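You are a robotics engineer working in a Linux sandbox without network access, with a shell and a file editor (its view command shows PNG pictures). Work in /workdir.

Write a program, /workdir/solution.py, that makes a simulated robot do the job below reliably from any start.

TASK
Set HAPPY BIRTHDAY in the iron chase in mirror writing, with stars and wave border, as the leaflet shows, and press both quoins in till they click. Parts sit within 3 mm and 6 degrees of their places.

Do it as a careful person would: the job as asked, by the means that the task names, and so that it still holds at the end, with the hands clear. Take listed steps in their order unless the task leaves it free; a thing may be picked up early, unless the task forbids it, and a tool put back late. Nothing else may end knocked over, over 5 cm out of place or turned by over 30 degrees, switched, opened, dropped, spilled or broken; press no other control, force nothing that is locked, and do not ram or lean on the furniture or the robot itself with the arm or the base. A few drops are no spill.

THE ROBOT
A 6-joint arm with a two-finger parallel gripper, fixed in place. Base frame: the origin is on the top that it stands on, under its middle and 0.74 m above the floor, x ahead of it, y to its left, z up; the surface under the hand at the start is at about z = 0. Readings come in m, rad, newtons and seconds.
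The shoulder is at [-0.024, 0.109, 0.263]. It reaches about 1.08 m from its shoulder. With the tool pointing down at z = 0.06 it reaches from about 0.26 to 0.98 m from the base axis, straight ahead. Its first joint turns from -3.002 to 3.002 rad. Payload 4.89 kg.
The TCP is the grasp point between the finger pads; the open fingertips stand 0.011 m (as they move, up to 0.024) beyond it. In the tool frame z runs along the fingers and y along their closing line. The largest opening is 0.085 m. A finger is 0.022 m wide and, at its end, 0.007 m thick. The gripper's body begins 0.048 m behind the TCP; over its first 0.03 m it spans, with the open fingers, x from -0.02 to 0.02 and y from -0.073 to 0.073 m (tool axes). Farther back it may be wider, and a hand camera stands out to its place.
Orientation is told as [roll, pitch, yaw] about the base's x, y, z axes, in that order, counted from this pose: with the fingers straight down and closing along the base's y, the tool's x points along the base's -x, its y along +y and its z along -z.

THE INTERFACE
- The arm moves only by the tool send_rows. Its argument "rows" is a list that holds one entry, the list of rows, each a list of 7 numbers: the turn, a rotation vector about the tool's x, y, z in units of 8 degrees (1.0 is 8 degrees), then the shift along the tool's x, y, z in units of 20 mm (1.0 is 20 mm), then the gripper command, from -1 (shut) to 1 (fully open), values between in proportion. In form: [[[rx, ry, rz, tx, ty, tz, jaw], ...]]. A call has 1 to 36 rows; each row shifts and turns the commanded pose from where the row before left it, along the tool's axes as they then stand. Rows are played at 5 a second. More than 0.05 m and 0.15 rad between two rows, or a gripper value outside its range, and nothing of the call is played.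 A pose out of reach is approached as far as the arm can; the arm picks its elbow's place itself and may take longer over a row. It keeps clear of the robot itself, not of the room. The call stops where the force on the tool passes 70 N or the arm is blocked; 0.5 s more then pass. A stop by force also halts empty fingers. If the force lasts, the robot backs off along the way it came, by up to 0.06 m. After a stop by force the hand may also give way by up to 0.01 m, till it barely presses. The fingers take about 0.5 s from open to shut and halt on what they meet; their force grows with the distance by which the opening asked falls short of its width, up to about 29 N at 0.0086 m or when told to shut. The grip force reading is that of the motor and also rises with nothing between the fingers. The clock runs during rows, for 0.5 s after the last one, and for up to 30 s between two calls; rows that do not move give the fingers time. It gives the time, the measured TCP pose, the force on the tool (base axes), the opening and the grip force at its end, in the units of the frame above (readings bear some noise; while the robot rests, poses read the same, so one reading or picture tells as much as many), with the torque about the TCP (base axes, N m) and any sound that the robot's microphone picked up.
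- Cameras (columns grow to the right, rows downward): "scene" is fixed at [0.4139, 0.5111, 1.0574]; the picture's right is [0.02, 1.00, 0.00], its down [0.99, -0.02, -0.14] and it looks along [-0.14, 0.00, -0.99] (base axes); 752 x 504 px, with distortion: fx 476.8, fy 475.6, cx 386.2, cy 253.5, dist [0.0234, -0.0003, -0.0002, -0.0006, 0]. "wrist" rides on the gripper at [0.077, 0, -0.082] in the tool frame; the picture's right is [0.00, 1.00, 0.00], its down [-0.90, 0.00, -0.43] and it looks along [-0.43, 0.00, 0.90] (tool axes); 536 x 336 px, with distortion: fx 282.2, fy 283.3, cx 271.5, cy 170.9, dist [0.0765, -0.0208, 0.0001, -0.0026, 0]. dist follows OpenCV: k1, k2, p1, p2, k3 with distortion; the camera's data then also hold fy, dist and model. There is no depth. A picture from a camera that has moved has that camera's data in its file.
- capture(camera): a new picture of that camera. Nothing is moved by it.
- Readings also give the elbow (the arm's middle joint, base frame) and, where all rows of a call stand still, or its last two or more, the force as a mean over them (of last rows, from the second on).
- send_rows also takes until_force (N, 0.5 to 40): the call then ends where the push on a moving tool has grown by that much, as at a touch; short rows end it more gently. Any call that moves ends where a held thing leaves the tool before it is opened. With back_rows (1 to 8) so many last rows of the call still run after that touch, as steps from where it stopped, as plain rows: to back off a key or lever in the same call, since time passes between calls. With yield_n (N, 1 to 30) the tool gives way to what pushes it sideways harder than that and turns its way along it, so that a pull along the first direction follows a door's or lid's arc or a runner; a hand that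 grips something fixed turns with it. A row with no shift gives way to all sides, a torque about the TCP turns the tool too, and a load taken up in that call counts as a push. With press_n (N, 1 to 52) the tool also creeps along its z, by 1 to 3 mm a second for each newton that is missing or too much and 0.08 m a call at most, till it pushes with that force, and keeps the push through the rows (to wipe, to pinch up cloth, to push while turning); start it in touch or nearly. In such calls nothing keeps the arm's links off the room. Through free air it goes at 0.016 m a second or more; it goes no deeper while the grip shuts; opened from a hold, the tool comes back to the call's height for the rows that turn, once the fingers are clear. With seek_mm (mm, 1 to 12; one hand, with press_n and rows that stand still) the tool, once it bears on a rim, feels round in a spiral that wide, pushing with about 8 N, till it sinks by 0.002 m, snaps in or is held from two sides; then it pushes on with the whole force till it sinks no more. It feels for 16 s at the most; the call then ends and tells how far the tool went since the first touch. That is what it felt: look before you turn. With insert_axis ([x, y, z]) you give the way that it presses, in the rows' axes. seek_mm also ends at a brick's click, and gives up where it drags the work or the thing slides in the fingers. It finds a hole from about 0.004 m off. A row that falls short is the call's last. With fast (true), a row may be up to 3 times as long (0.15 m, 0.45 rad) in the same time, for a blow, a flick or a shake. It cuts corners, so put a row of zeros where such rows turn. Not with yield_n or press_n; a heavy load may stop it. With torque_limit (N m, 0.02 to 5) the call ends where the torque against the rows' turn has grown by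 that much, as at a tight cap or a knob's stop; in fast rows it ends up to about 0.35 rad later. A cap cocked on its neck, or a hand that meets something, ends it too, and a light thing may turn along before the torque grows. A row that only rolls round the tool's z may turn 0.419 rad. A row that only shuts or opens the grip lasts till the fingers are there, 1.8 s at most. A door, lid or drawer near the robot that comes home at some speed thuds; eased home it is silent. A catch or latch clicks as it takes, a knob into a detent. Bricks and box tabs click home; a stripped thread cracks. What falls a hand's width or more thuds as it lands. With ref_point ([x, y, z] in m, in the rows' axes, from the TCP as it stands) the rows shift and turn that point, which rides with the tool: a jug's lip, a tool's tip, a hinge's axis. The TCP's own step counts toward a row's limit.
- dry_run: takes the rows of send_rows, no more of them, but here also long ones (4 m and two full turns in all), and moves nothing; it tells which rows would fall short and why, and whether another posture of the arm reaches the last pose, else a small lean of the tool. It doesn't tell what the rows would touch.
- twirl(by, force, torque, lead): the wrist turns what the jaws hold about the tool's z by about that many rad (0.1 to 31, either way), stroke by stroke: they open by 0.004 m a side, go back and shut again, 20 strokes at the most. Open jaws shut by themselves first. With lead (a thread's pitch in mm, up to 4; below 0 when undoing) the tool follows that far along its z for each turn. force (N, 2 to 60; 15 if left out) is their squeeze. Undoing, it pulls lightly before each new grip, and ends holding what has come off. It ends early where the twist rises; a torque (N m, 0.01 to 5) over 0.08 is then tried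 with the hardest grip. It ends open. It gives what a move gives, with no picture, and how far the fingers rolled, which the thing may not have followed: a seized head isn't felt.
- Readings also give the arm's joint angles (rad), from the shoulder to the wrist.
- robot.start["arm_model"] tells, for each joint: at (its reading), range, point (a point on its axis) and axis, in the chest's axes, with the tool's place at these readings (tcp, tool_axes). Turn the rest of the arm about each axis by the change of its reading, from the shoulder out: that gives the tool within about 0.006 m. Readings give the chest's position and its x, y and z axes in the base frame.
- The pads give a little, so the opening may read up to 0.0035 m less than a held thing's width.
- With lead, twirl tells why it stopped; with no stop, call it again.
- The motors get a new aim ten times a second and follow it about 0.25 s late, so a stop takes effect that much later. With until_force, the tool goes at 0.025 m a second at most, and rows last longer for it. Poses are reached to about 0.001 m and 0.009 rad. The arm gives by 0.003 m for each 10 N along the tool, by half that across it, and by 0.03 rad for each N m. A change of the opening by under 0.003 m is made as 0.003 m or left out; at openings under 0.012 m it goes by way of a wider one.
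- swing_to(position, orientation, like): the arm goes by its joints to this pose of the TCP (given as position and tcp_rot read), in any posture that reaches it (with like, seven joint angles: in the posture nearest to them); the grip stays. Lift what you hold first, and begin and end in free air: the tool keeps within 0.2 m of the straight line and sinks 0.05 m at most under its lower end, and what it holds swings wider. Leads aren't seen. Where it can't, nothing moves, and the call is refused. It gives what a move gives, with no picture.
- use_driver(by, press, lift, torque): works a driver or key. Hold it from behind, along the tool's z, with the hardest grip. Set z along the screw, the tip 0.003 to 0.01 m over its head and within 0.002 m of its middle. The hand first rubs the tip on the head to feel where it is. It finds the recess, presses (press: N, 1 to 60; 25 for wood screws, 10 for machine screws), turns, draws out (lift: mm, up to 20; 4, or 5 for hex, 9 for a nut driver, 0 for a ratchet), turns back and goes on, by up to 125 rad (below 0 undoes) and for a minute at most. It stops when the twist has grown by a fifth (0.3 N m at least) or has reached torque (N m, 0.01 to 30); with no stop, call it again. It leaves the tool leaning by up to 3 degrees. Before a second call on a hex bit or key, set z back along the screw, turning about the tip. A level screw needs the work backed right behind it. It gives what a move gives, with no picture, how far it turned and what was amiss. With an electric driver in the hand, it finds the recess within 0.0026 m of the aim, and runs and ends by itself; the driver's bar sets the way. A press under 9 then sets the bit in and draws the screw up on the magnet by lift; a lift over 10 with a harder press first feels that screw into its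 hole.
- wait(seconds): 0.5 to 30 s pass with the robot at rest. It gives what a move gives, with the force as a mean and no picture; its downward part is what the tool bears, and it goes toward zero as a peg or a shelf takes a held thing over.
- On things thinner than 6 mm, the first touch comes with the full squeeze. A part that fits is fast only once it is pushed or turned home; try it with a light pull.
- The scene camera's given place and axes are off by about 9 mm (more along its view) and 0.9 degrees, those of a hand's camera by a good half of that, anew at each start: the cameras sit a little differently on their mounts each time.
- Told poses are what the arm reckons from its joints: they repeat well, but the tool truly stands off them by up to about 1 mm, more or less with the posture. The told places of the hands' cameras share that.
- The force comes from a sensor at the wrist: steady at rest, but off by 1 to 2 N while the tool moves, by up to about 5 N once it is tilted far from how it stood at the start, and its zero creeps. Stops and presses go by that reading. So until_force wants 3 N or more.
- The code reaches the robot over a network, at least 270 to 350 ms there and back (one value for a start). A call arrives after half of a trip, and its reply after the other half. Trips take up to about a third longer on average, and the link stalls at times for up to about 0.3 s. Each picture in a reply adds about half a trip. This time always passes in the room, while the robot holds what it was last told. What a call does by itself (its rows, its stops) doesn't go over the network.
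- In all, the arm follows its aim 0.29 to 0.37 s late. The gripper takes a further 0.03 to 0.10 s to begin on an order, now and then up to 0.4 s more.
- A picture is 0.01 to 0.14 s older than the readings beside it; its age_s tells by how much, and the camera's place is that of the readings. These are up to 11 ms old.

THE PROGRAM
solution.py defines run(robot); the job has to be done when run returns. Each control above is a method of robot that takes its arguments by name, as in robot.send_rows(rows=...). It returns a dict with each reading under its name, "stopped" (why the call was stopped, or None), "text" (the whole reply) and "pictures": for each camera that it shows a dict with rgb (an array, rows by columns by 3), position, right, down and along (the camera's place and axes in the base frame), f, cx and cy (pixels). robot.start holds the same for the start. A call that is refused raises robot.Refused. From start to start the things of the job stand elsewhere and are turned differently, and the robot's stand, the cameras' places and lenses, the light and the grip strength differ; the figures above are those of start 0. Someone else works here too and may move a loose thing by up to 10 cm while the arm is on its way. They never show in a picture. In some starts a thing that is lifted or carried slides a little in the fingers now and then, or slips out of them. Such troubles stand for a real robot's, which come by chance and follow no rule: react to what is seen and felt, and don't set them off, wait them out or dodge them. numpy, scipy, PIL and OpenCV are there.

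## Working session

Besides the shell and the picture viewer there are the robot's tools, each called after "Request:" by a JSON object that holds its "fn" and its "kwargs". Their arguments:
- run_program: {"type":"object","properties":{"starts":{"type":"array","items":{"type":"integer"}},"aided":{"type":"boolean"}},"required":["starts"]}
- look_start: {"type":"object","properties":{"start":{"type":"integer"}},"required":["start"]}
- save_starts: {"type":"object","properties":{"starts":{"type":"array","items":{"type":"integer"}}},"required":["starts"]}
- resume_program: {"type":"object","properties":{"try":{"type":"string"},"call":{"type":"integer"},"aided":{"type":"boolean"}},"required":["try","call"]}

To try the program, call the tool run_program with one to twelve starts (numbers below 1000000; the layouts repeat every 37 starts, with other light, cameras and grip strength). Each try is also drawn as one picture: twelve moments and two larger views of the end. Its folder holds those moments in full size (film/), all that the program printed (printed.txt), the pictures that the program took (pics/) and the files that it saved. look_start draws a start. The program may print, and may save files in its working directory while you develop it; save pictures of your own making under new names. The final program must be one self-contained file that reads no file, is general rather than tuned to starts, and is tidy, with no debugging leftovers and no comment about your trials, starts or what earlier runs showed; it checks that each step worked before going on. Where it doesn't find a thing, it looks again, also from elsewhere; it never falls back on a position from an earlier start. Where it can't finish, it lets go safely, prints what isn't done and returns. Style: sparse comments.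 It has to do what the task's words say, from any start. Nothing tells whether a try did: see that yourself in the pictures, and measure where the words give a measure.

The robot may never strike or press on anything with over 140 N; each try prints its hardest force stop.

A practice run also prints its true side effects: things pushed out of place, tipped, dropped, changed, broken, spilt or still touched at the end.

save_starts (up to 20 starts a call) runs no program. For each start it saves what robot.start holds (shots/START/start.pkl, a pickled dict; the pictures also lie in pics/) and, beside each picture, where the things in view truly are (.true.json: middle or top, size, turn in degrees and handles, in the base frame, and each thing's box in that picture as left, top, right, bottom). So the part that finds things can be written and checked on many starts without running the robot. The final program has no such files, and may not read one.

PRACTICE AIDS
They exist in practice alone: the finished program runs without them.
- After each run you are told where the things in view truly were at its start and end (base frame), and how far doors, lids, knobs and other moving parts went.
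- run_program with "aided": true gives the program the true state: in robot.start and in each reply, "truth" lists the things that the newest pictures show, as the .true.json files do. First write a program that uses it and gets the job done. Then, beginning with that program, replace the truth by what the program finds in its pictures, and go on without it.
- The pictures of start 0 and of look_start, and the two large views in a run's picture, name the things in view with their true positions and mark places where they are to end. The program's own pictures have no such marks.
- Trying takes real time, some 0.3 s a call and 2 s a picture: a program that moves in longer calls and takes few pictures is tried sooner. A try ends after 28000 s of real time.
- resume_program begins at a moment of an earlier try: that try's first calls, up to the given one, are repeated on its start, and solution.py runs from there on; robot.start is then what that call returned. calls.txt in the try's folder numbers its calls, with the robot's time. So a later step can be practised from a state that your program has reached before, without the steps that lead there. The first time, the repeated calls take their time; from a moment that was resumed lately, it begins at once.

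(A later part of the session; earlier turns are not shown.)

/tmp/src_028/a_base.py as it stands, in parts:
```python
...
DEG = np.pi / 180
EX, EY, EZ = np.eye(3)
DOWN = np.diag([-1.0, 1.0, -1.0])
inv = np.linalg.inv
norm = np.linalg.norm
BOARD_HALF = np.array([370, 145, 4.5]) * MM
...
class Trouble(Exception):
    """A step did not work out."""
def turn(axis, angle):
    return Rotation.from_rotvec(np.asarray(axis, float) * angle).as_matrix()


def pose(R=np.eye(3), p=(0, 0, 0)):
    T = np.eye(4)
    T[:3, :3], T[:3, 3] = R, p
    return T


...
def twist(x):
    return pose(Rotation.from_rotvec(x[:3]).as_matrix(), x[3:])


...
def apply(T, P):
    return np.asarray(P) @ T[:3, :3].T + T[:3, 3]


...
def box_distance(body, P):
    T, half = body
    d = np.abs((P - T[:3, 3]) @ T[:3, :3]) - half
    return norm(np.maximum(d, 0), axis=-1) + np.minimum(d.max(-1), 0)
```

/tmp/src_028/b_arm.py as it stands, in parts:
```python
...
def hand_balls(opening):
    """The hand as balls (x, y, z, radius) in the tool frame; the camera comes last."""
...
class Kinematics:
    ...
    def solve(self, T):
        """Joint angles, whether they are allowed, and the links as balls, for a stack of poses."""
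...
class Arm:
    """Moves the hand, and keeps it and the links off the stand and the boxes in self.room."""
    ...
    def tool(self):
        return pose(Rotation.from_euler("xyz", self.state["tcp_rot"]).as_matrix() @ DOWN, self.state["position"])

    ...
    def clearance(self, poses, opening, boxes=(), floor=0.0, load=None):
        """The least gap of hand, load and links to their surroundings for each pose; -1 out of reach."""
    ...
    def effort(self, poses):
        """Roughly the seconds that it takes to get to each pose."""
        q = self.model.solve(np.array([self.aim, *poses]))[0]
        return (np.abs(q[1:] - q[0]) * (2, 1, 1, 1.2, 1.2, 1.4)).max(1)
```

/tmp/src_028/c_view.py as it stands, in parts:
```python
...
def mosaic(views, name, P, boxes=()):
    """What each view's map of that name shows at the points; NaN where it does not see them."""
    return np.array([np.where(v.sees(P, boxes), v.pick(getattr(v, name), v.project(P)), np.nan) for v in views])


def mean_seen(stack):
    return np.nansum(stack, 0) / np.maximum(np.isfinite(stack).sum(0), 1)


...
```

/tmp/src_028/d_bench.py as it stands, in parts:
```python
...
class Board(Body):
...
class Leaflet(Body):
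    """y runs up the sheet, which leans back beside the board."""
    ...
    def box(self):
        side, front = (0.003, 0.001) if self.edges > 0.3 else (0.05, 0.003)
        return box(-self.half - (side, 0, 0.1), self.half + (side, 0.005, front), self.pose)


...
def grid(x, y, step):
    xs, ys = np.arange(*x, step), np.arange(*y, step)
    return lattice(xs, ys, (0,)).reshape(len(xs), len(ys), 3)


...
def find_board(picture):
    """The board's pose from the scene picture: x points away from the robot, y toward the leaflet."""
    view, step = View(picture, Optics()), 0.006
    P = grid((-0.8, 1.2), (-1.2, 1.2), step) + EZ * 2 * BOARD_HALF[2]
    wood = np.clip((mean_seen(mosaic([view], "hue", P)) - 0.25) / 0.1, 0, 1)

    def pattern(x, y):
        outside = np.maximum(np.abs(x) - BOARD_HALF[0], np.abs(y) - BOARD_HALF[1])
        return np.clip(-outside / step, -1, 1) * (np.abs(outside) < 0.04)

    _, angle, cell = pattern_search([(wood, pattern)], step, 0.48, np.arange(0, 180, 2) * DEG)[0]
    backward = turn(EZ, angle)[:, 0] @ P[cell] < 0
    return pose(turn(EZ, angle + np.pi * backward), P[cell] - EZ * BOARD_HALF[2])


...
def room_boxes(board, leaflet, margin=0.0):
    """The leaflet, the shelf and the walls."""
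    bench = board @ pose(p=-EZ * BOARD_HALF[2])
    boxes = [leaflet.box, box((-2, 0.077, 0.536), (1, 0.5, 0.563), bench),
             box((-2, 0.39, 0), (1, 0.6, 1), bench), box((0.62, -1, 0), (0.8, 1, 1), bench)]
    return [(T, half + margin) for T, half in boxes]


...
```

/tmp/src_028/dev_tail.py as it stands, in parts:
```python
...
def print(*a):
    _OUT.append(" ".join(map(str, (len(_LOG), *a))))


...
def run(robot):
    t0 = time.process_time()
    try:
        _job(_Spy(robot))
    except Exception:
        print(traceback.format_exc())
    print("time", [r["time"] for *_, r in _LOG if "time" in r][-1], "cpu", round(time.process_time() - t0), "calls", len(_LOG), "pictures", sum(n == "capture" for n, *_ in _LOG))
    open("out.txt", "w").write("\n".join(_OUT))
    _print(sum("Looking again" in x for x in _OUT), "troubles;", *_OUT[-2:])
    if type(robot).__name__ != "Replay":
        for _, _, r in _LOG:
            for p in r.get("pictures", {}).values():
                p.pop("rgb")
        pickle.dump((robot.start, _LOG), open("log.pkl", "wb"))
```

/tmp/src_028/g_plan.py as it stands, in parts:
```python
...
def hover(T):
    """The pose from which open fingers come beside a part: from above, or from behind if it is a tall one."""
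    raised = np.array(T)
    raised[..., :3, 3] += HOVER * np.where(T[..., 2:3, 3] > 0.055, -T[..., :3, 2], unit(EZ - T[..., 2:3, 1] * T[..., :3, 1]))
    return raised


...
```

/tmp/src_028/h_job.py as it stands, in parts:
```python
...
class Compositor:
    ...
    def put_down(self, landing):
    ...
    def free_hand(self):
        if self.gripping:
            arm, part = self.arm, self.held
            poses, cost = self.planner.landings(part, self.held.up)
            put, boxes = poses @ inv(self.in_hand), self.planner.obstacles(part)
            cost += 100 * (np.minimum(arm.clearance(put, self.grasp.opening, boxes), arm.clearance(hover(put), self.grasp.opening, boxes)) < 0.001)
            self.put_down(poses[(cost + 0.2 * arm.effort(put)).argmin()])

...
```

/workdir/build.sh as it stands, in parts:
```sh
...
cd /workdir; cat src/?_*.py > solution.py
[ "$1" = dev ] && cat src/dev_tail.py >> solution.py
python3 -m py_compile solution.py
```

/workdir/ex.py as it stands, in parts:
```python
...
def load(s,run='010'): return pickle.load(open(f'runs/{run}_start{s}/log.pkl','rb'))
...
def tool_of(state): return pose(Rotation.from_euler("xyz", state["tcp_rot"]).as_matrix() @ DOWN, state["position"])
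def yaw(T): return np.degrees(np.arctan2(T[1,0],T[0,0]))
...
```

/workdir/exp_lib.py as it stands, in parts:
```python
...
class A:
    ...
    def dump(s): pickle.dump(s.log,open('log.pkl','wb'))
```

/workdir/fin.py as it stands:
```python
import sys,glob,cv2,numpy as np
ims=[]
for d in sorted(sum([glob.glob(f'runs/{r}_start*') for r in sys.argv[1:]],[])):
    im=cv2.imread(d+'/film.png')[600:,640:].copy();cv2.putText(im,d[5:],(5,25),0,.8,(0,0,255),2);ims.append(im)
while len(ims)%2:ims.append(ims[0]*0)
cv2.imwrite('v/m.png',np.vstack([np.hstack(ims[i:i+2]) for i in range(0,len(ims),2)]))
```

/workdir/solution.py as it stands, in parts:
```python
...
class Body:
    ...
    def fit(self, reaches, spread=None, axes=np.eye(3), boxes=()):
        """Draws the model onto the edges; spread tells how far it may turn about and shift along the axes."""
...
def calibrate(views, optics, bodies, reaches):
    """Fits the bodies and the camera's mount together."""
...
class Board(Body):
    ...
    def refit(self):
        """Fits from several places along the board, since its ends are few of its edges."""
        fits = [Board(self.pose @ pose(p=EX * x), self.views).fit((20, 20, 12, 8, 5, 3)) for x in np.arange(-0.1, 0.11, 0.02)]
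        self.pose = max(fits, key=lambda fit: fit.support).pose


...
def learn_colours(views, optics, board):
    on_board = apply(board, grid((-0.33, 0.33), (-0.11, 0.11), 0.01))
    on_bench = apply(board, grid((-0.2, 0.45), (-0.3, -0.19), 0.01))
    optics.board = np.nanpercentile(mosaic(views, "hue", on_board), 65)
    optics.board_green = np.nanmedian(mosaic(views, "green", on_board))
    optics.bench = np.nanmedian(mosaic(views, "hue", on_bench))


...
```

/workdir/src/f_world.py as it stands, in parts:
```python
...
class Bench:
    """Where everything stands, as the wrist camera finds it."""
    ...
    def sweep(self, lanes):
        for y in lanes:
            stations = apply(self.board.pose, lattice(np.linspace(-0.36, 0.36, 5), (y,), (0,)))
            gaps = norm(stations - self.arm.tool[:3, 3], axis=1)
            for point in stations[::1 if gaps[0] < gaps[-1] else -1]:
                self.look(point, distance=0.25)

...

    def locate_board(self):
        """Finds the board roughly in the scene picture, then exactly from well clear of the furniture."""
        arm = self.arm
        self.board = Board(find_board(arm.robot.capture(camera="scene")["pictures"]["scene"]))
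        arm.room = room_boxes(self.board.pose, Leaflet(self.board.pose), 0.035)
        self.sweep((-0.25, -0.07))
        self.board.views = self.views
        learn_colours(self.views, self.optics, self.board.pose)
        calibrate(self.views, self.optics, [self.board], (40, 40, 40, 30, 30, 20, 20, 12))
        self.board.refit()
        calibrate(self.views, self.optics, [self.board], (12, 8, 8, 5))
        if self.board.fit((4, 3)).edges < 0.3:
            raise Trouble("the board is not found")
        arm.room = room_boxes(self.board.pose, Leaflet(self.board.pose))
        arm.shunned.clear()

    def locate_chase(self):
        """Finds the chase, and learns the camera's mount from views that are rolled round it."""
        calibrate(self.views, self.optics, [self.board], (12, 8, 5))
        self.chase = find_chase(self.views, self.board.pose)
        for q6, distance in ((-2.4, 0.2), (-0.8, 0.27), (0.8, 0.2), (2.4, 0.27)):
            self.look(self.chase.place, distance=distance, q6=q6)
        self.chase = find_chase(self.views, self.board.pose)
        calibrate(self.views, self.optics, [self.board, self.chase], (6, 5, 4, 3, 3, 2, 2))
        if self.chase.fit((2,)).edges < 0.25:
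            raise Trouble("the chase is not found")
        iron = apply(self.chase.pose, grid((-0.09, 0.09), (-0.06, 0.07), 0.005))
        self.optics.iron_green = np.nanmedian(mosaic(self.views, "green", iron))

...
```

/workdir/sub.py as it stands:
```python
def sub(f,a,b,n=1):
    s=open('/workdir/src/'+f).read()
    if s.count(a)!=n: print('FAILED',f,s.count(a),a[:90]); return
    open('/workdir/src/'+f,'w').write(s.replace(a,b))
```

```bash
cd /workdir; export OMP_NUM_THREADS=1; cat > t73.py <<'E'
exec(open('/workdir/rp.py').read())
H=pickle.load(open('/tmp/scenes.pkl','rb'));B=pickle.load(open('/tmp/boards_old.pkl','rb'))
step=.006;P = grid((-0.8, 1.2), (-1.2, 1.2), step) + EZ * 2 * BOARD_HALF[2]
R=[]
for s,(h,l,g) in H.items():
    T=B[s] if s!=372 else B[2]
    X=apply(inv(T),P); out=np.maximum(np.abs(X[...,0])-.37,np.abs(X[...,1])-.145)
    r=norm(P[...,:2],axis=-1)
    zone=(r>.3)&(r<.9)&(P[...,0]>0)
    R.append((s,np.nanpercentile(h[out<-.02],60),np.nanmedian(h[(out>.03)&(out<.08)]),*np.nanpercentile(h[zone],(20,30,40,50)),np.isfinite(h[out<0]).mean()))
R=np.array(R)
print(np.percentile(R[:,1:],(0,1,5,50,95,100),axis=0))
print('board-bench',np.percentile(R[:,1]-R[:,2],(0,1,5,50,95,100)))
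for k in range(3,7): print(k,'board-p',np.percentile(R[:,1]-R[:,k],(0,1,5,50,95,100)),'bench-p',np.percentile(R[:,2]-R[:,k],(0,1,5,50,95,100)))
print(R[np.argsort(R[:,1])[:6]]);print(R[np.argsort(-R[:,2])[:6]]);print(R[np.argsort(R[:,-1])[:6]])
E
timeout 570 python3 t73.py
```

```text
[[ 0.287 -0.186 -0.195 -0.184 -0.157 -0.127  0.965]
 [ 0.304 -0.165 -0.173 -0.168 -0.145 -0.107  0.984]
 [ 0.354 -0.106 -0.119 -0.109 -0.089 -0.056  0.992]
 [ 0.448 -0.011 -0.018 -0.009  0.025  0.083  1.   ]
 [ 0.549  0.085  0.071  0.108  0.231  0.42   1.   ]
 [ 0.597  0.137  0.12   0.27   0.447  0.532  1.   ]]
board-bench [0.417 0.43  0.441 0.459 0.477 0.485]
3 board-p [0.327 0.435 0.449 0.472 0.49  0.504] bench-p [-0.107 -0.008 -0.001  0.009  0.023  0.058]
4 board-p [0.153 0.369 0.414 0.461 0.479 0.491] bench-p [-0.281 -0.081 -0.029  0.001  0.011  0.031]
5 board-p [0.008 0.047 0.244 0.431 0.461 0.478] bench-p [-0.426 -0.403 -0.229 -0.028 -0.004  0.012]
6 board-p [-0.034  0.011  0.037  0.382  0.434  0.448] bench-p [-0.468 -0.443 -0.416 -0.086 -0.032 -0.005]
[[ 372.       0.287   -0.186   -0.195   -0.184   -0.145   -0.109    1.   ]
 [1044.       0.288   -0.165   -0.177   -0.17    -0.157   -0.127    0.995]
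 [ 201.       0.304   -0.168   -0.173   -0.169   -0.155   -0.089    1.   ]
 [ 202.       0.312   -0.124   -0.143   -0.134   -0.113   -0.044    1.   ]
 [1054.       0.321   -0.13    -0.145   -0.138   -0.117   -0.076    1.   ]
 [ 159.       0.328   -0.153   -0.161   -0.155   -0.143   -0.107    1.   ]]
[[ 132.       0.596    0.137    0.12     0.132    0.165    0.208    1.   ]
 [ 358.       0.561    0.127    0.112    0.126    0.173    0.35     1.   ]
 [1027.       0.592    0.125    0.116    0.124    0.162    0.203    1.   ]
 [1056.       0.597    0.124    0.112    0.12     0.145    0.21     1.   ]
 [1053.       0.585    0.119    0.106    0.114    0.135    0.19     0.995]
 [1100.       0.563    0.118    0.059    0.114    0.124    0.176    1.   ]]
[[1111.       0.477    0.013    0.002    0.013    0.047    0.085    0.965]
 [ 149.       0.405   -0.064   -0.069   -0.064   -0.027    0.029    0.977]
 [1023.       0.495    0.021    0.009    0.015    0.025    0.084    0.984]
 [   5.       0.443   -0.038   -0.046   -0.027    0.004    0.037    0.989]
 [ 321.       0.495    0.015    0.011    0.016    0.04     0.11     0.989]
 [ 123.       0.421   -0.041   -0.048   -0.042   -0.004    0.056    0.99 ]]
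```

```bash
cd /workdir; export OMP_NUM_THREADS=1; cat > t74.py <<'E'
exec(open('/workdir/rp.py').read())
H=pickle.load(open('/tmp/scenes.pkl','rb'));B=pickle.load(open('/tmp/boards_old.pkl','rb'))
step=.006;P = grid((-0.8, 1.2), (-1.2, 1.2), step) + EZ * 2 * BOARD_HALF[2]
def pattern(x, y):
    outside = np.maximum(np.abs(x) - BOARD_HALF[0], np.abs(y) - BOARD_HALF[1])
    return np.clip(-outside / step, -1, 1) * (np.abs(outside) < 0.04)
square=grid(*[(-.48,.48+step/2)]*2,step);A=np.arange(0,180,2)*DEG
K=[np.float32(pattern(*np.moveaxis(square@turn(EZ,a),-1,0)[:2])) for a in A]
r=norm(P,axis=-1);R=[];N={}
k=int(sys.argv[1])
for s,(h,l,g) in list(H.items())[k::2]:
    T=B[s] if s!=372 else B[2]
    bench=np.nanpercentile(h[(r>.3)&(r<.9)&(P[...,0]>0)],15)
    wood=np.float32(np.nan_to_num(np.clip((h-bench-.2)/.1,0,1))*(r<1.15))
    S=np.array([cv2.filter2D(wood,-1,kk,borderType=cv2.BORDER_CONSTANT) for kk in K])
    a,i,j=np.unravel_index(S.argmax(),S.shape)
    far=norm(P-P[i,j],axis=-1)>.25
    R.append((s,S.max(),S.max(0)[far].max(),S.max(0)[far].max()/S.max(),norm((P[i,j]-T[:3,3])[:2]),(np.degrees(A[a])-yaw(T)+90)%180-90))
    N[s]=(P[i,j],A[a])
R=np.array(R)
print(np.percentile(R[:,1:],(0,5,50,95,100),axis=0));print(R[np.argsort(-R[:,3])[:4]]);print(R[np.argsort(-R[:,4])[:4]])
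E
(python3 t74.py 0 > /tmp/a0 &  python3 t74.py 1 > /tmp/a1; wait); cat /tmp/a0 /tmp/a1
```

```text
[[ 983.498  553.141    0.401    0.      -2.   ]
 [1268.91   614.428    0.418    0.       0.   ]
 [1572.583  794.086    0.494    0.       0.   ]
 [1784.509 1010.089    0.685    0.006    0.   ]
 [1825.143 1160.062    0.806    0.008    2.   ]]
[[1058.     983.498  792.993    0.806    0.      -2.   ]
 [1029.    1325.705  987.932    0.745    0.008    0.   ]
 [1028.    1592.717 1148.839    0.721    0.       0.   ]
 [  20.    1549.562 1087.485    0.702    0.       0.   ]]
[[1029.    1325.705  987.932    0.745    0.008    0.   ]
 [1098.    1267.055  553.141    0.437    0.008    0.   ]
 [ 158.    1763.53  1080.728    0.613    0.008    0.   ]
 [1095.    1323.377  626.04     0.473    0.006    0.   ]]
[[ 982.767  525.454    0.405    0.      -2.   ]
 [1267.412  619.859    0.426    0.      -2.   ]
 [1552.661  773.637    0.487    0.       0.   ]
 [1754.095 1033.922    0.717    0.008    0.   ]
 [1797.224 1207.672    0.783    0.051    2.   ]]
[[ 372.    1543.338 1207.672    0.783    0.019    0.   ]
 [1102.    1214.607  934.469    0.769    0.       0.   ]
 [1030.    1552.661 1164.936    0.75     0.       0.   ]
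 [1017.    1382.957 1033.922    0.748    0.       0.   ]]
[[1111.    1387.276  745.245    0.537    0.051    0.   ]
 [ 372.    1543.338 1207.672    0.783    0.019    0.   ]
 [1056.    1441.109  684.033    0.475    0.008    0.   ]
 [1046.    1719.287  826.229    0.481    0.008   -2.   ]]
```

```bash
cd /workdir; export OMP_NUM_THREADS=1; sed -i 's|wood=np.float32(np.nan_to_num(np.clip((h-bench-.2)/.1,0,1))\*(r<1.15))|wood=np.float32(np.nan_to_num(np.clip((h-bench-.25)/.05,-1,1)))|' t74.py; cat >> t74.py <<'E'
pickle.dump(N,open(f'/tmp/boards_new{k}.pkl','wb'))
E
(python3 t74.py 0 > /tmp/a0 &  python3 t74.py 1 > /tmp/a1; wait); cat /tmp/a0 /tmp/a1
```

```text
[[2320.488 1331.813    0.415    0.      -2.   ]
 [2828.491 1423.061    0.435    0.      -1.9  ]
 [3419.531 1701.673    0.503    0.       0.   ]
 [3862.872 1998.094    0.586    0.006    2.   ]
 [3962.506 2097.66     0.626    0.008    2.   ]]
[[1058.    2320.488 1452.82     0.626    0.      -2.   ]
 [1091.    3358.075 2072.442    0.617    0.       0.   ]
 [1023.    3264.43  1990.404    0.61     0.       0.   ]
 [1116.    2709.882 1620.459    0.598    0.006   -2.   ]]
[[1029.    3007.779 1751.216    0.582    0.008    0.   ]
 [ 155.    3287.328 1664.355    0.506    0.008    0.   ]
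 [ 158.    3840.484 1964.597    0.512    0.008    2.   ]
 [1039.    2921.179 1668.875    0.571    0.006   -2.   ]]
[[2198.868 1221.915    0.417    0.      -2.   ]
 [2808.388 1448.543    0.448    0.      -2.   ]
 [3387.448 1715.075    0.501    0.       0.   ]
 [3815.859 1954.918    0.61     0.008    0.   ]
 [3949.064 2093.68     0.649    0.051    2.   ]]
[[1053.    3081.509 1999.44     0.649    0.       0.   ]
 [1086.    2618.44  1694.877    0.647    0.       0.   ]
 [1045.    2808.388 1794.558    0.639    0.008    0.   ]
 [1102.    2771.583 1767.872    0.638    0.       0.   ]]
[[1111.    2948.571 1717.669    0.583    0.051    0.   ]
 [ 372.    3310.584 1594.783    0.482    0.017    0.   ]
 [1046.    3794.943 1947.794    0.513    0.008   -2.   ]
 [1009.    3605.48  1740.686    0.483    0.008    0.   ]]
```

```bash
cd /workdir; export OMP_NUM_THREADS=1; cat > t75.py <<'E'
exec(open('/workdir/rp.py').read())
B=pickle.load(open('/tmp/boards_old.pkl','rb'));N={**pickle.load(open('/tmp/boards_new0.pkl','rb')),**pickle.load(open('/tmp/boards_new1.pkl','rb'))}
print(N[1111],B[1111][:3,3])
E=[]
for l in range(37):
    S=[s for s in N if s%37==l]; X=np.array([N[s][0][:2] for s in S]); m=np.median(X,0); a=np.radians(round(yaw(B[l])/45)*45)
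    for s,x in zip(S,X): E.append((s,*((x-m)@turn(EZ,a)[:2,:2]),(np.degrees(N[s][1]-a)+90)%180-90))
E=np.array(E);print(np.percentile(E[:,1:],(0,1,5,50,95,99,100),axis=0));print(E[np.argsort(-np.abs(E[:,1]))[:4]]);print(E[np.argsort(-np.abs(E[:,2]))[:4]])
E
python3 t75.py
```

```text
(array([0.244, 0.612, 0.009]), np.float64(0.767944870877505)) [0.208 0.576 0.005]
[[-0.042 -0.03  -3.   ]
 [-0.042 -0.03  -2.   ]
 [-0.024 -0.019 -1.   ]
 [ 0.     0.     0.   ]
 [ 0.021  0.021  2.   ]
 [ 0.03   0.025  2.   ]
 [ 0.053  0.042  2.   ]]
[[   9.       0.053    0.011    1.   ]
 [1023.      -0.042    0.008    1.   ]
 [  59.      -0.042    0.009    0.   ]
 [1081.      -0.042    0.       0.   ]]
[[1065.      -0.008    0.042   -1.   ]
 [1048.      -0.012    0.036    0.   ]
 [  18.       0.012   -0.03     0.   ]
 [1055.       0.018   -0.03     2.   ]]
```

View /workdir/shots/1111/pics/000_scene.png

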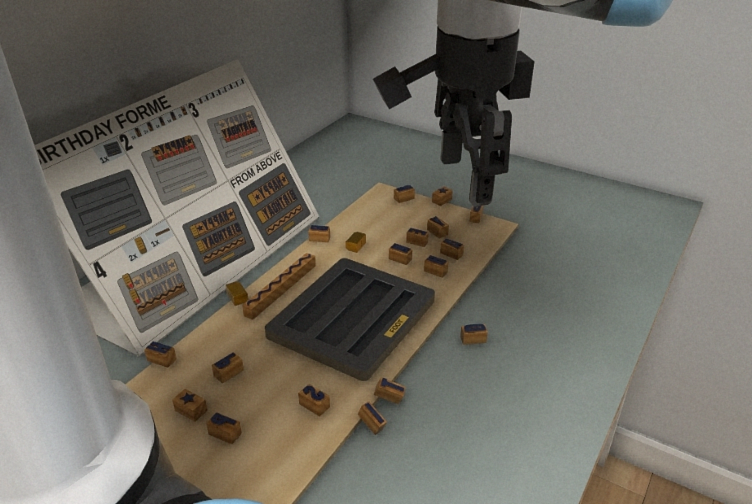

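```bash
cd /workdir; export OMP_NUM_THREADS=1; python3 - <<'E'
from sub import sub
sub('d_bench.py','''    wood = np.clip((mean_seen(mosaic([view], "hue", P)) - 0.25) / 0.1, 0, 1)

    def pattern(x, y):''','''    hue, reach = mosaic([view], "hue", P)[0], norm(P, axis=-1)
    bench = np.nanpercentile(hue[(reach > 0.3) & (reach < 0.9) & (P[..., 0] > 0)], 15)
    wood = np.nan_to_num(np.clip((hue - bench - 0.25) / 0.05, -1, 1))

    def pattern(x, y):''')
sub('f_world.py','''        self.sweep((-0.25, -0.07))
        self.board.views = self.views
        learn''','''        self.sweep((-0.25, -0.07))
        if len(self.views) < 3:
            raise Trouble("the board is out of the hand camera's sight")
        self.board.views = self.views
        learn''')
sub('f_world.py','''        arm = self.arm
        self.board = Board(find_board(''','''        arm = self.arm
        arm.shunned.clear()
        self.board = Board(find_board(''')
sub('dev_tail.py','''[r["time"] for *_, r in _LOG if "time" in r][-1]''','''([0] + [r["time"] for *_, r in _LOG if "time" in r])[-1]''')
sub('h_job.py','''            cost += 100 * (np.minimum(arm.clearance(put, self.grasp.opening, boxes), arm.clearance(hover(put), self.grasp.opening, boxes)) < 0.001)
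            self.put_down(poses[(cost + 0.2 * arm.effort(put)).argmin()])''','''            blocked = np.minimum(*[arm.clearance(T, self.grasp.opening, boxes) for T in (put, hover(put))]) < 0.001
            self.put_down(poses[(cost + 100 * blocked + 0.2 * arm.effort(put)).argmin()])''')
E
cat > t76.py <<'E'
exec(open('/workdir/rp.py').read())
import io,contextlib
class Fake:
    class Refused(Exception): pass
    def __init__(s,st): s.start=st; s.T=tool_of(st); s.trace=[s.T]; s.rows=0
    def send_rows(s,rows,**k):
        for r in rows[0]:
            s.T=s.T@twist(np.r_[np.array(r[:3])*8*DEG,np.array(r[3:6])*.02]); s.trace.append(s.T); s.rows+=1
        return dict(s.start,position=s.T[:3,3],tcp_rot=Rotation.from_matrix(s.T[:3,:3]@DOWN).as_euler('xyz'),stopped=None,text='',opening=(r[6]+1)*.0425)
N={**pickle.load(open('/tmp/boards_new0.pkl','rb')),**pickle.load(open('/tmp/boards_new1.pkl','rb'))}
B=pickle.load(open('/tmp/boards_old.pkl','rb'))
k=int(sys.argv[1])
for s in sorted(int(d) for d in os.listdir('shots'))[k::2]:
    st=pickle.load(open(f'shots/{s}/start.pkl','rb'));f=Fake(st);arm=Arm(f);b=Bench(arm);b.snap=lambda *a:1
    p,a=N[s];a+=np.pi*(turn(EZ,a)[:,0]@p<0)
    b.board=Board(pose(turn(EZ,a),p-EZ*BOARD_HALF[2]))
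    l=s%37;m=np.median([N[x][0] for x in N if x%37==l],0);true=pose(turn(EZ,np.radians(round(yaw(B[l])/45)*45)),m-EZ*BOARD_HALF[2])
    arm.room=room_boxes(b.board.pose,Leaflet(b.board.pose),.035);g0=arm.clearance([arm.tool],.085)[0]
    o=io.StringIO();t=time.time()
    with contextlib.redirect_stdout(o): b.sweep((-.25,-.07))
    arm.shunned=[];arm.room=room_boxes(true,Leaflet(true));g=arm.clearance(f.trace,.085)
    print(s,l,'views',len(b.views),'retries',o.getvalue().count('\n'),'rows',f.rows,'g0',round(g0*1e3),'true g0',round(g[0]*1e3),'min',round(g.min()*1e3),'at',g.argmin(),'t',round(time.time()-t),flush=True)
E
(timeout 560 python3 t76.py 0 > /tmp/a0 2>&1 &  timeout 560 python3 t76.py 1 > /tmp/a1 2>&1; wait); cat /tmp/a0 /tmp/a1 | wc -l; cat /tmp/a0 /tmp/a1 | awk '$4<8 || $6>0 || $15<8'
```

```text
159
2 2 views 8 retries 8 rows 104 g0 5 true g0 47 min 11 at 36 t 17
6 6 views 10 retries 0 rows 125 g0 -45 true g0 -9 min -9 at 0 t 2
8 8 views 10 retries 0 rows 100 g0 -31 true g0 -31 min -31 at 0 t 2
10 10 views 10 retries 0 rows 86 g0 -22 true g0 -22 min -22 at 0 t 3
18 18 views 10 retries 0 rows 58 g0 -15 true g0 -15 min -15 at 0 t 2
22 22 views 10 retries 0 rows 61 g0 -16 true g0 -16 min -16 at 0 t 2
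28 28 views 10 retries 0 rows 116 g0 -50 true g0 -15 min -15 at 0 t 2
32 32 views 10 retries 0 rows 56 g0 -43 true g0 -25 min -25 at 0 t 2
34 34 views 10 retries 0 rows 61 g0 -10 true g0 -10 min -10 at 0 t 2
372 2 views 10 retries 0 rows 58 g0 -13 true g0 -13 min -13 at 0 t 2
1001 2 views 3 retries 22 rows 23 g0 -51 true g0 -16 min -16 at 0 t 50
1005 6 views 10 retries 0 rows 63 g0 -30 true g0 -30 min -30 at 0 t 2
1007 8 views 10 retries 0 rows 154 g0 -26 true g0 -26 min -26 at 0 t 2
1009 10 views 10 retries 0 rows 80 g0 -18 true g0 -18 min -18 at 0 t 3
1017 18 views 10 retries 0 rows 118 g0 -51 true g0 -12 min -12 at 0 t 2
1025 26 views 10 retries 0 rows 56 g0 -52 true g0 -17 min -17 at 0 t 2
1037 1 views 10 retries 0 rows 57 g0 -31 true g0 3 min 3 at 0 t 2
1041 5 views 10 retries 0 rows 117 g0 -42 true g0 -9 min -9 at 0 t 3
1051 15 views 9 retries 3 rows 49 g0 58 true g0 108 min 24 at 10 t 12
1055 19 views 10 retries 0 rows 132 g0 -50 true g0 -15 min -15 at 0 t 2
1057 21 views 10 retries 0 rows 53 g0 -30 true g0 1 min 1 at 1 t 1
1059 23 views 10 retries 0 rows 64 g0 -12 true g0 -12 min -12 at 0 t 1
1063 27 views 10 retries 0 rows 147 g0 -33 true g0 -4 min -4 at 0 t 2
1065 29 views 10 retries 0 rows 112 g0 -51 true g0 -16 min -16 at 0 t 3
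1071 35 views 10 retries 0 rows 57 g0 -51 true g0 -16 min -16 at 0 t 2
1075 2 views 2 retries 24 rows 13 g0 -59 true g0 -26 min -26 at 0 t 60
1081 8 views 10 retries 0 rows 60 g0 -13 true g0 -13 min -13 at 0 t 1
1083 10 views 10 retries 0 rows 97 g0 -50 true g0 -7 min -7 at 0 t 3
1085 12 views 10 retries 0 rows 54 g0 -50 true g0 -27 min -27 at 0 t 1
1087 14 views 10 retries 0 rows 60 g0 -50 true g0 -15 min -15 at 0 t 3
1089 16 views 10 retries 0 rows 60 g0 -51 true g0 -16 min -16 at 0 t 3
1093 20 views 10 retries 0 rows 56 g0 -52 true g0 -17 min -17 at 0 t 2
1099 26 views 10 retries 0 rows 55 g0 -65 true g0 -22 min -22 at 0 t 1
1105 32 views 10 retries 0 rows 54 g0 -63 true g0 -26 min -26 at 0 t 2
1115 5 views 10 retries 0 rows 95 g0 -56 true g0 -28 min -28 at 0 t 3
1 1 views 10 retries 0 rows 59 g0 -50 true g0 -15 min -15 at 0 t 2
15 15 views 10 retries 2 rows 96 g0 -52 true g0 -17 min -17 at 0 t 9
21 21 views 10 retries 0 rows 94 g0 -56 true g0 -13 min -13 at 0 t 2
23 23 views 10 retries 0 rows 100 g0 -27 true g0 -27 min -27 at 0 t 2
27 27 views 10 retries 0 rows 63 g0 -34 true g0 1 min 1 at 0 t 2
31 31 views 10 retries 0 rows 90 g0 -25 true g0 -15 min -15 at 0 t 3
33 33 views 10 retries 0 rows 128 g0 -51 true g0 -16 min -16 at 0 t 3
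35 35 views 10 retries 0 rows 56 g0 -51 true g0 -15 min -15 at 0 t 2
335 2 views 3 retries 22 rows 60 g0 -22 true g0 21 min 21 at 43 t 52
1008 9 views 10 retries 0 rows 56 g0 -50 true g0 -45 min -47 at 1 t 3
1014 15 views 10 retries 1 rows 127 g0 -38 true g0 26 min 26 at 0 t 6
1016 17 views 10 retries 0 rows 106 g0 -50 true g0 -15 min -15 at 0 t 3
1022 23 views 10 retries 0 rows 93 g0 -50 true g0 -7 min -7 at 0 t 2
1032 33 views 10 retries 0 rows 119 g0 -52 true g0 -11 min -11 at 0 t 3
1036 0 views 10 retries 0 rows 59 g0 -50 true g0 -15 min -15 at 0 t 3
1038 2 views 3 retries 22 rows 40 g0 -43 true g0 -6 min -6 at 0 t 49
1040 4 views 10 retries 0 rows 85 g0 -28 true g0 -28 min -28 at 0 t 2
1042 6 views 10 retries 0 rows 60 g0 -19 true g0 -19 min -19 at 0 t 1
1046 10 views 10 retries 0 rows 60 g0 -50 true g0 -15 min -15 at 0 t 3
1048 12 views 10 retries 0 rows 56 g0 -51 true g0 -16 min -16 at 0 t 1
1054 18 views 10 retries 0 rows 64 g0 -14 true g0 -14 min -14 at 0 t 2
1056 20 views 10 retries 0 rows 58 g0 -51 true g0 -16 min -16 at 0 t 2
1062 26 views 10 retries 0 rows 87 g0 -23 true g0 3 min 3 at 0 t 2
1064 28 views 10 retries 0 rows 61 g0 -40 true g0 6 min 6 at 0 t 2
1068 32 views 10 retries 0 rows 96 g0 1 true g0 1 min 1 at 0 t 1
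1072 36 views 10 retries 0 rows 58 g0 -40 true g0 -9 min -9 at 0 t 3
1076 3 views 10 retries 0 rows 91 g0 -9 true g0 -9 min -9 at 0 t 2
1080 7 views 10 retries 0 rows 126 g0 -51 true g0 -10 min -10 at 0 t 3
1082 9 views 10 retries 0 rows 56 g0 -27 true g0 -13 min -13 at 0 t 3
1084 11 views 10 retries 0 rows 138 g0 -56 true g0 -11 min -11 at 0 t 3
1088 15 views 9 retries 3 rows 97 g0 -21 true g0 19 min 19 at 1 t 13
1090 17 views 10 retries 0 rows 55 g0 -26 true g0 -4 min -4 at 0 t 3
1092 19 views 10 retries 0 rows 56 g0 -51 true g0 -16 min -16 at 0 t 1
1112 2 views 3 retries 21 rows 19 g0 -51 true g0 -16 min -16 at 0 t 44
```

```bash
cd /workdir; export OMP_NUM_THREADS=1; cat > t77.py <<'E'
exec(open('/workdir/t76.py').read().split("k=int")[0])
for s in map(int,sys.argv[1:]):
    st=pickle.load(open(f'shots/{s}/start.pkl','rb'));f=Fake(st);arm=Arm(f);b=Bench(arm);b.snap=lambda *a:1
    p,a=N[s];a+=np.pi*(turn(EZ,a)[:,0]@p<0)
    l=s%37;m=np.median([N[x][0] for x in N if x%37==l],0);true=pose(turn(EZ,np.radians(round(yaw(B[l])/45)*45)),m-EZ*BOARD_HALF[2])
    arm.room=room_boxes(true,Leaflet(true))
    q,ok,links=arm.model.solve(arm.tool[None]);hb=hand_balls(.085);H=apply(arm.tool,hb[:,:3])
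    g=[(box_distance(X,links[0])-arm.model.RADII) for X in arm.room+arm.STAND];h=[(box_distance(X,H)-hb[:,3]) for X in arm.room+arm.STAND]
    print(s,q[0].round(2),apply(inv(true),arm.tool[:3,3]),'err',apply(inv(true),p),[(int(x.argmin()),round(x.min()*1e3)) for x in g],[round(x.min()*1e3) for x in h])
E
python3 t77.py 1008 1001 1075 1038 1112 335 2 1016 1036 1085 1115 1105
```

```text
1008 [ 1.63 -0.21  2.09  1.88  1.57  1.63] [-0.317  0.021  0.314] err [ 0.002 -0.006  0.005] [(0, 368), (1, -1), (1, 310), (6, 845), (14, 95), (33, -45)] [244, 15, 286, 875, 291, 443]
1001 [-0.75 -0.07  2.22  2.15  1.57 -0.75] [-0.343  0.191  0.226] err [ 0.012 -0.006  0.005] [(0, 201), (1, -16), (1, 139), (6, 876), (14, 95), (11, 123)] [85, 58, 143, 888, 273, 385]
1075 [-1.31 -0.06  2.13  2.06  1.57 -1.31] [-0.146  0.047  0.255] err [0.    0.006 0.005] [(0, 306), (1, -26), (1, 283), (1, 706), (14, 101), (9, 99)] [218, 35, 287, 690, 214, 282]
1038 [-1.3  -0.32  2.33  2.01  1.57 -1.3 ] [-0.242  0.025  0.255] err [0.006 0.    0.005] [(0, 323), (1, -6), (1, 305), (1, 802), (14, 101), (8, 100)] [237, 46, 309, 787, 178, 226]
1112 [-0.76 -0.07  2.22  2.15  1.57 -0.76] [-0.338  0.189  0.226] err [-0.006 -0.018  0.005] [(0, 200), (1, -16), (1, 141), (6, 873), (14, 95), (11, 122)] [85, 58, 145, 883, 271, 383]
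335 [-1.41 -0.14  1.93  1.79  1.57 -1.41] [-0.119  0.01   0.352] err [-0.006  0.     0.005] [(14, 360), (0, 21), (1, 320), (1, 679), (14, 102), (9, 87)] [298, 24, 324, 664, 284, 267]
2 [-1.59  0.13  1.74  1.87  1.57 -1.59] [ 0.016 -0.064  0.323] err [-0.018  0.006  0.005] [(14, 342), (32, 47), (32, 339), (1, 544), (14, 102), (11, 60)] [348, 98, 398, 529, 332, 326]
1016 [1.75 0.03 2.13 2.16 1.57 1.75] [-0.372  0.09   0.225] err [ 0.004 -0.013  0.005] [(0, 273), (1, -15), (1, 240), (6, 881), (14, 95), (32, 33)] [162, 59, 217, 930, 266, 475]
1036 [1.79 0.31 1.79 2.1  1.57 1.79] [-0.332  0.21   0.225] err [0.013 0.004 0.005] [(0, 187), (1, -15), (1, 120), (6, 834), (14, 95), (14, 50)] [51, 59, 97, 891, 375, 596]
1085 [ 0.58 -0.1   2.11  2.01  1.57  0.58] [-0.223  0.043  0.271] err [0.    0.012 0.005] [(0, 318), (1, -27), (1, 286), (1, 783), (14, 95), (12, 85)] [196, 22, 271, 787, 286, 542]
1115 [-0.29 -0.19  2.08  1.89  1.57 -0.29] [-0.248  0.047  0.309] err [0.004 0.004 0.005] [(0, 343), (1, -28), (1, 283), (1, 808), (14, 97), (12, 111)] [218, -8, 281, 807, 357, 446]
1105 [-0.94 -0.37  2.34  1.98  1.57 -0.94] [-0.395  0.046  0.259] err [0.    0.    0.005] [(0, 334), (1, -26), (1, 285), (1, 955), (14, 96), (8, 131)] [237, 31, 289, 939, 234, 293]
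```

View /workdir/shots/1008/pics/000_scene.png

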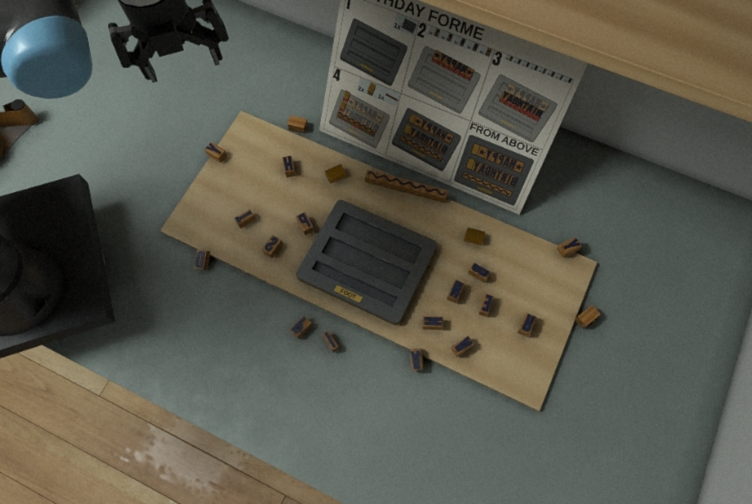

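```bash
cd /workdir; export OMP_NUM_THREADS=1; cp src/d_bench.py /tmp/d_bench.bak; python3 - <<'E'
from sub import sub
sub('d_bench.py','''    """The leaflet, the shelf and the walls."""
    bench = board @ pose(p=-EZ * BOARD_HALF[2])
    boxes = [leaflet.box, box((-2, 0.077, 0.536), (1, 0.5, 0.563), bench),
             box((-2, 0.39, 0), (1, 0.6, 1), bench), box((0.62, -1, 0), (0.8, 1, 1), bench)]
    return [(T, half + margin) for T, half in boxes]''','''    """The leaflet, the shelf and the walls, widened by the margin."""
    bench = board @ pose(p=-EZ * BOARD_HALF[2])
    boxes = [leaflet.box, box((-2, 0.077, 0.536), (1, 0.5, 0.563), bench),
             box((-2, 0.39, 0), (1, 0.6, 1), bench), box((0.62, -1, 0), (0.8, 1, 1), bench)]
    return [(T, half + margin * norm(T[:2, :3], axis=0)) for T, half in boxes]''')
E
sed -i 's|for s in sorted(int(d) for d in os.listdir(.shots.))\[k::2\]:|for s in [x for x in sorted(int(d) for d in os.listdir("shots")) if len(sys.argv)<3 or x%37 in eval(sys.argv[2])][k::2]:|' t76.py
(timeout 560 python3 t76.py 0 2,15,27,28 > /tmp/a0 2>&1 &  timeout 560 python3 t76.py 1 2,15,27,28 > /tmp/a1 2>&1; wait); cat /tmp/a0 /tmp/a1
```

```text
2 2 views 10 retries 0 rows 66 g0 24 true g0 47 min 13 at 35 t 2
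27 27 views 10 retries 0 rows 126 g0 -33 true g0 1 min 1 at 0 t 2
335 2 views 10 retries 0 rows 89 g0 -11 true g0 21 min 14 at 12 t 2
1001 2 views 10 retries 0 rows 125 g0 -16 true g0 -16 min -16 at 0 t 2
1026 27 views 10 retries 0 rows 134 g0 101 true g0 83 min 15 at 8 t 2
1038 2 views 10 retries 0 rows 140 g0 -37 true g0 -6 min -6 at 0 t 2
1063 27 views 10 retries 0 rows 143 g0 -33 true g0 -4 min -4 at 0 t 2
1075 2 views 10 retries 0 rows 145 g0 -45 true g0 -26 min -26 at 0 t 2
1100 27 views 10 retries 0 rows 109 g0 99 true g0 58 min 16 at 11 t 2
1112 2 views 3 retries 21 rows 22 g0 -16 true g0 -16 min -16 at 0 t 44
15 15 views 9 retries 5 rows 213 g0 -17 true g0 -17 min -17 at 0 t 19
28 28 views 10 retries 0 rows 93 g0 -15 true g0 -15 min -15 at 0 t 2
372 2 views 10 retries 0 rows 59 g0 -13 true g0 -13 min -13 at 0 t 1
1014 15 views 10 retries 2 rows 155 g0 -16 true g0 26 min 26 at 0 t 8
1027 28 views 10 retries 0 rows 93 g0 16 true g0 38 min 28 at 7 t 2
1051 15 views 10 retries 2 rows 109 g0 70 true g0 108 min 28 at 10 t 9
1064 28 views 10 retries 0 rows 136 g0 -29 true g0 6 min 6 at 0 t 2
1088 15 views 10 retries 0 rows 113 g0 1 true g0 19 min 16 at 7 t 2
1101 28 views 10 retries 0 rows 149 g0 24 true g0 24 min 15 at 28 t 2
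```

```bash
cd /workdir; export OMP_NUM_THREADS=1; python3 - <<'E'
import re
s=open('src/f_world.py').read()
a=s.index('    def locate_board(self):');b=s.index('    def locate_chase(self):')
s=s[:a]+'''    def locate_board(self):
        """Finds the board roughly in the scene picture, then exactly from as far off the furniture as can be."""
        arm = self.arm
        self.board = Board(find_board(arm.robot.capture(camera="scene")["pictures"]["scene"]))
        for margin in (0.035, 0.015, 0.005):
            arm.room, arm.shunned = room_boxes(self.board.pose, Leaflet(self.board.pose), margin), []
            self.board.views = self.views = []
            self.sweep((-0.25, -0.07))
            if len(self.views) > 2:
                learn_colours(self.views, self.optics, self.board.pose)
                calibrate(self.views, self.optics, [self.board], (40, 40, 40, 30, 30, 20, 20, 12))
                self.board.refit()
                calibrate(self.views, self.optics, [self.board], (12, 8, 8, 5))
            if len(self.views) > 6:
                break
        if self.board.fit((4, 3)).edges < 0.3:
            raise Trouble("the board is not found")
        arm.room, arm.shunned = room_boxes(self.board.pose, Leaflet(self.board.pose)), []

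'''+s[b:]
open('src/f_world.py','w').write(s)
E
./build.sh dev; python3 und.py solution.py; python3 fin.py 028
```

```text
undefined {}
unused {'lettering': 435, '__getattr__': 2156, '_': 363}
```

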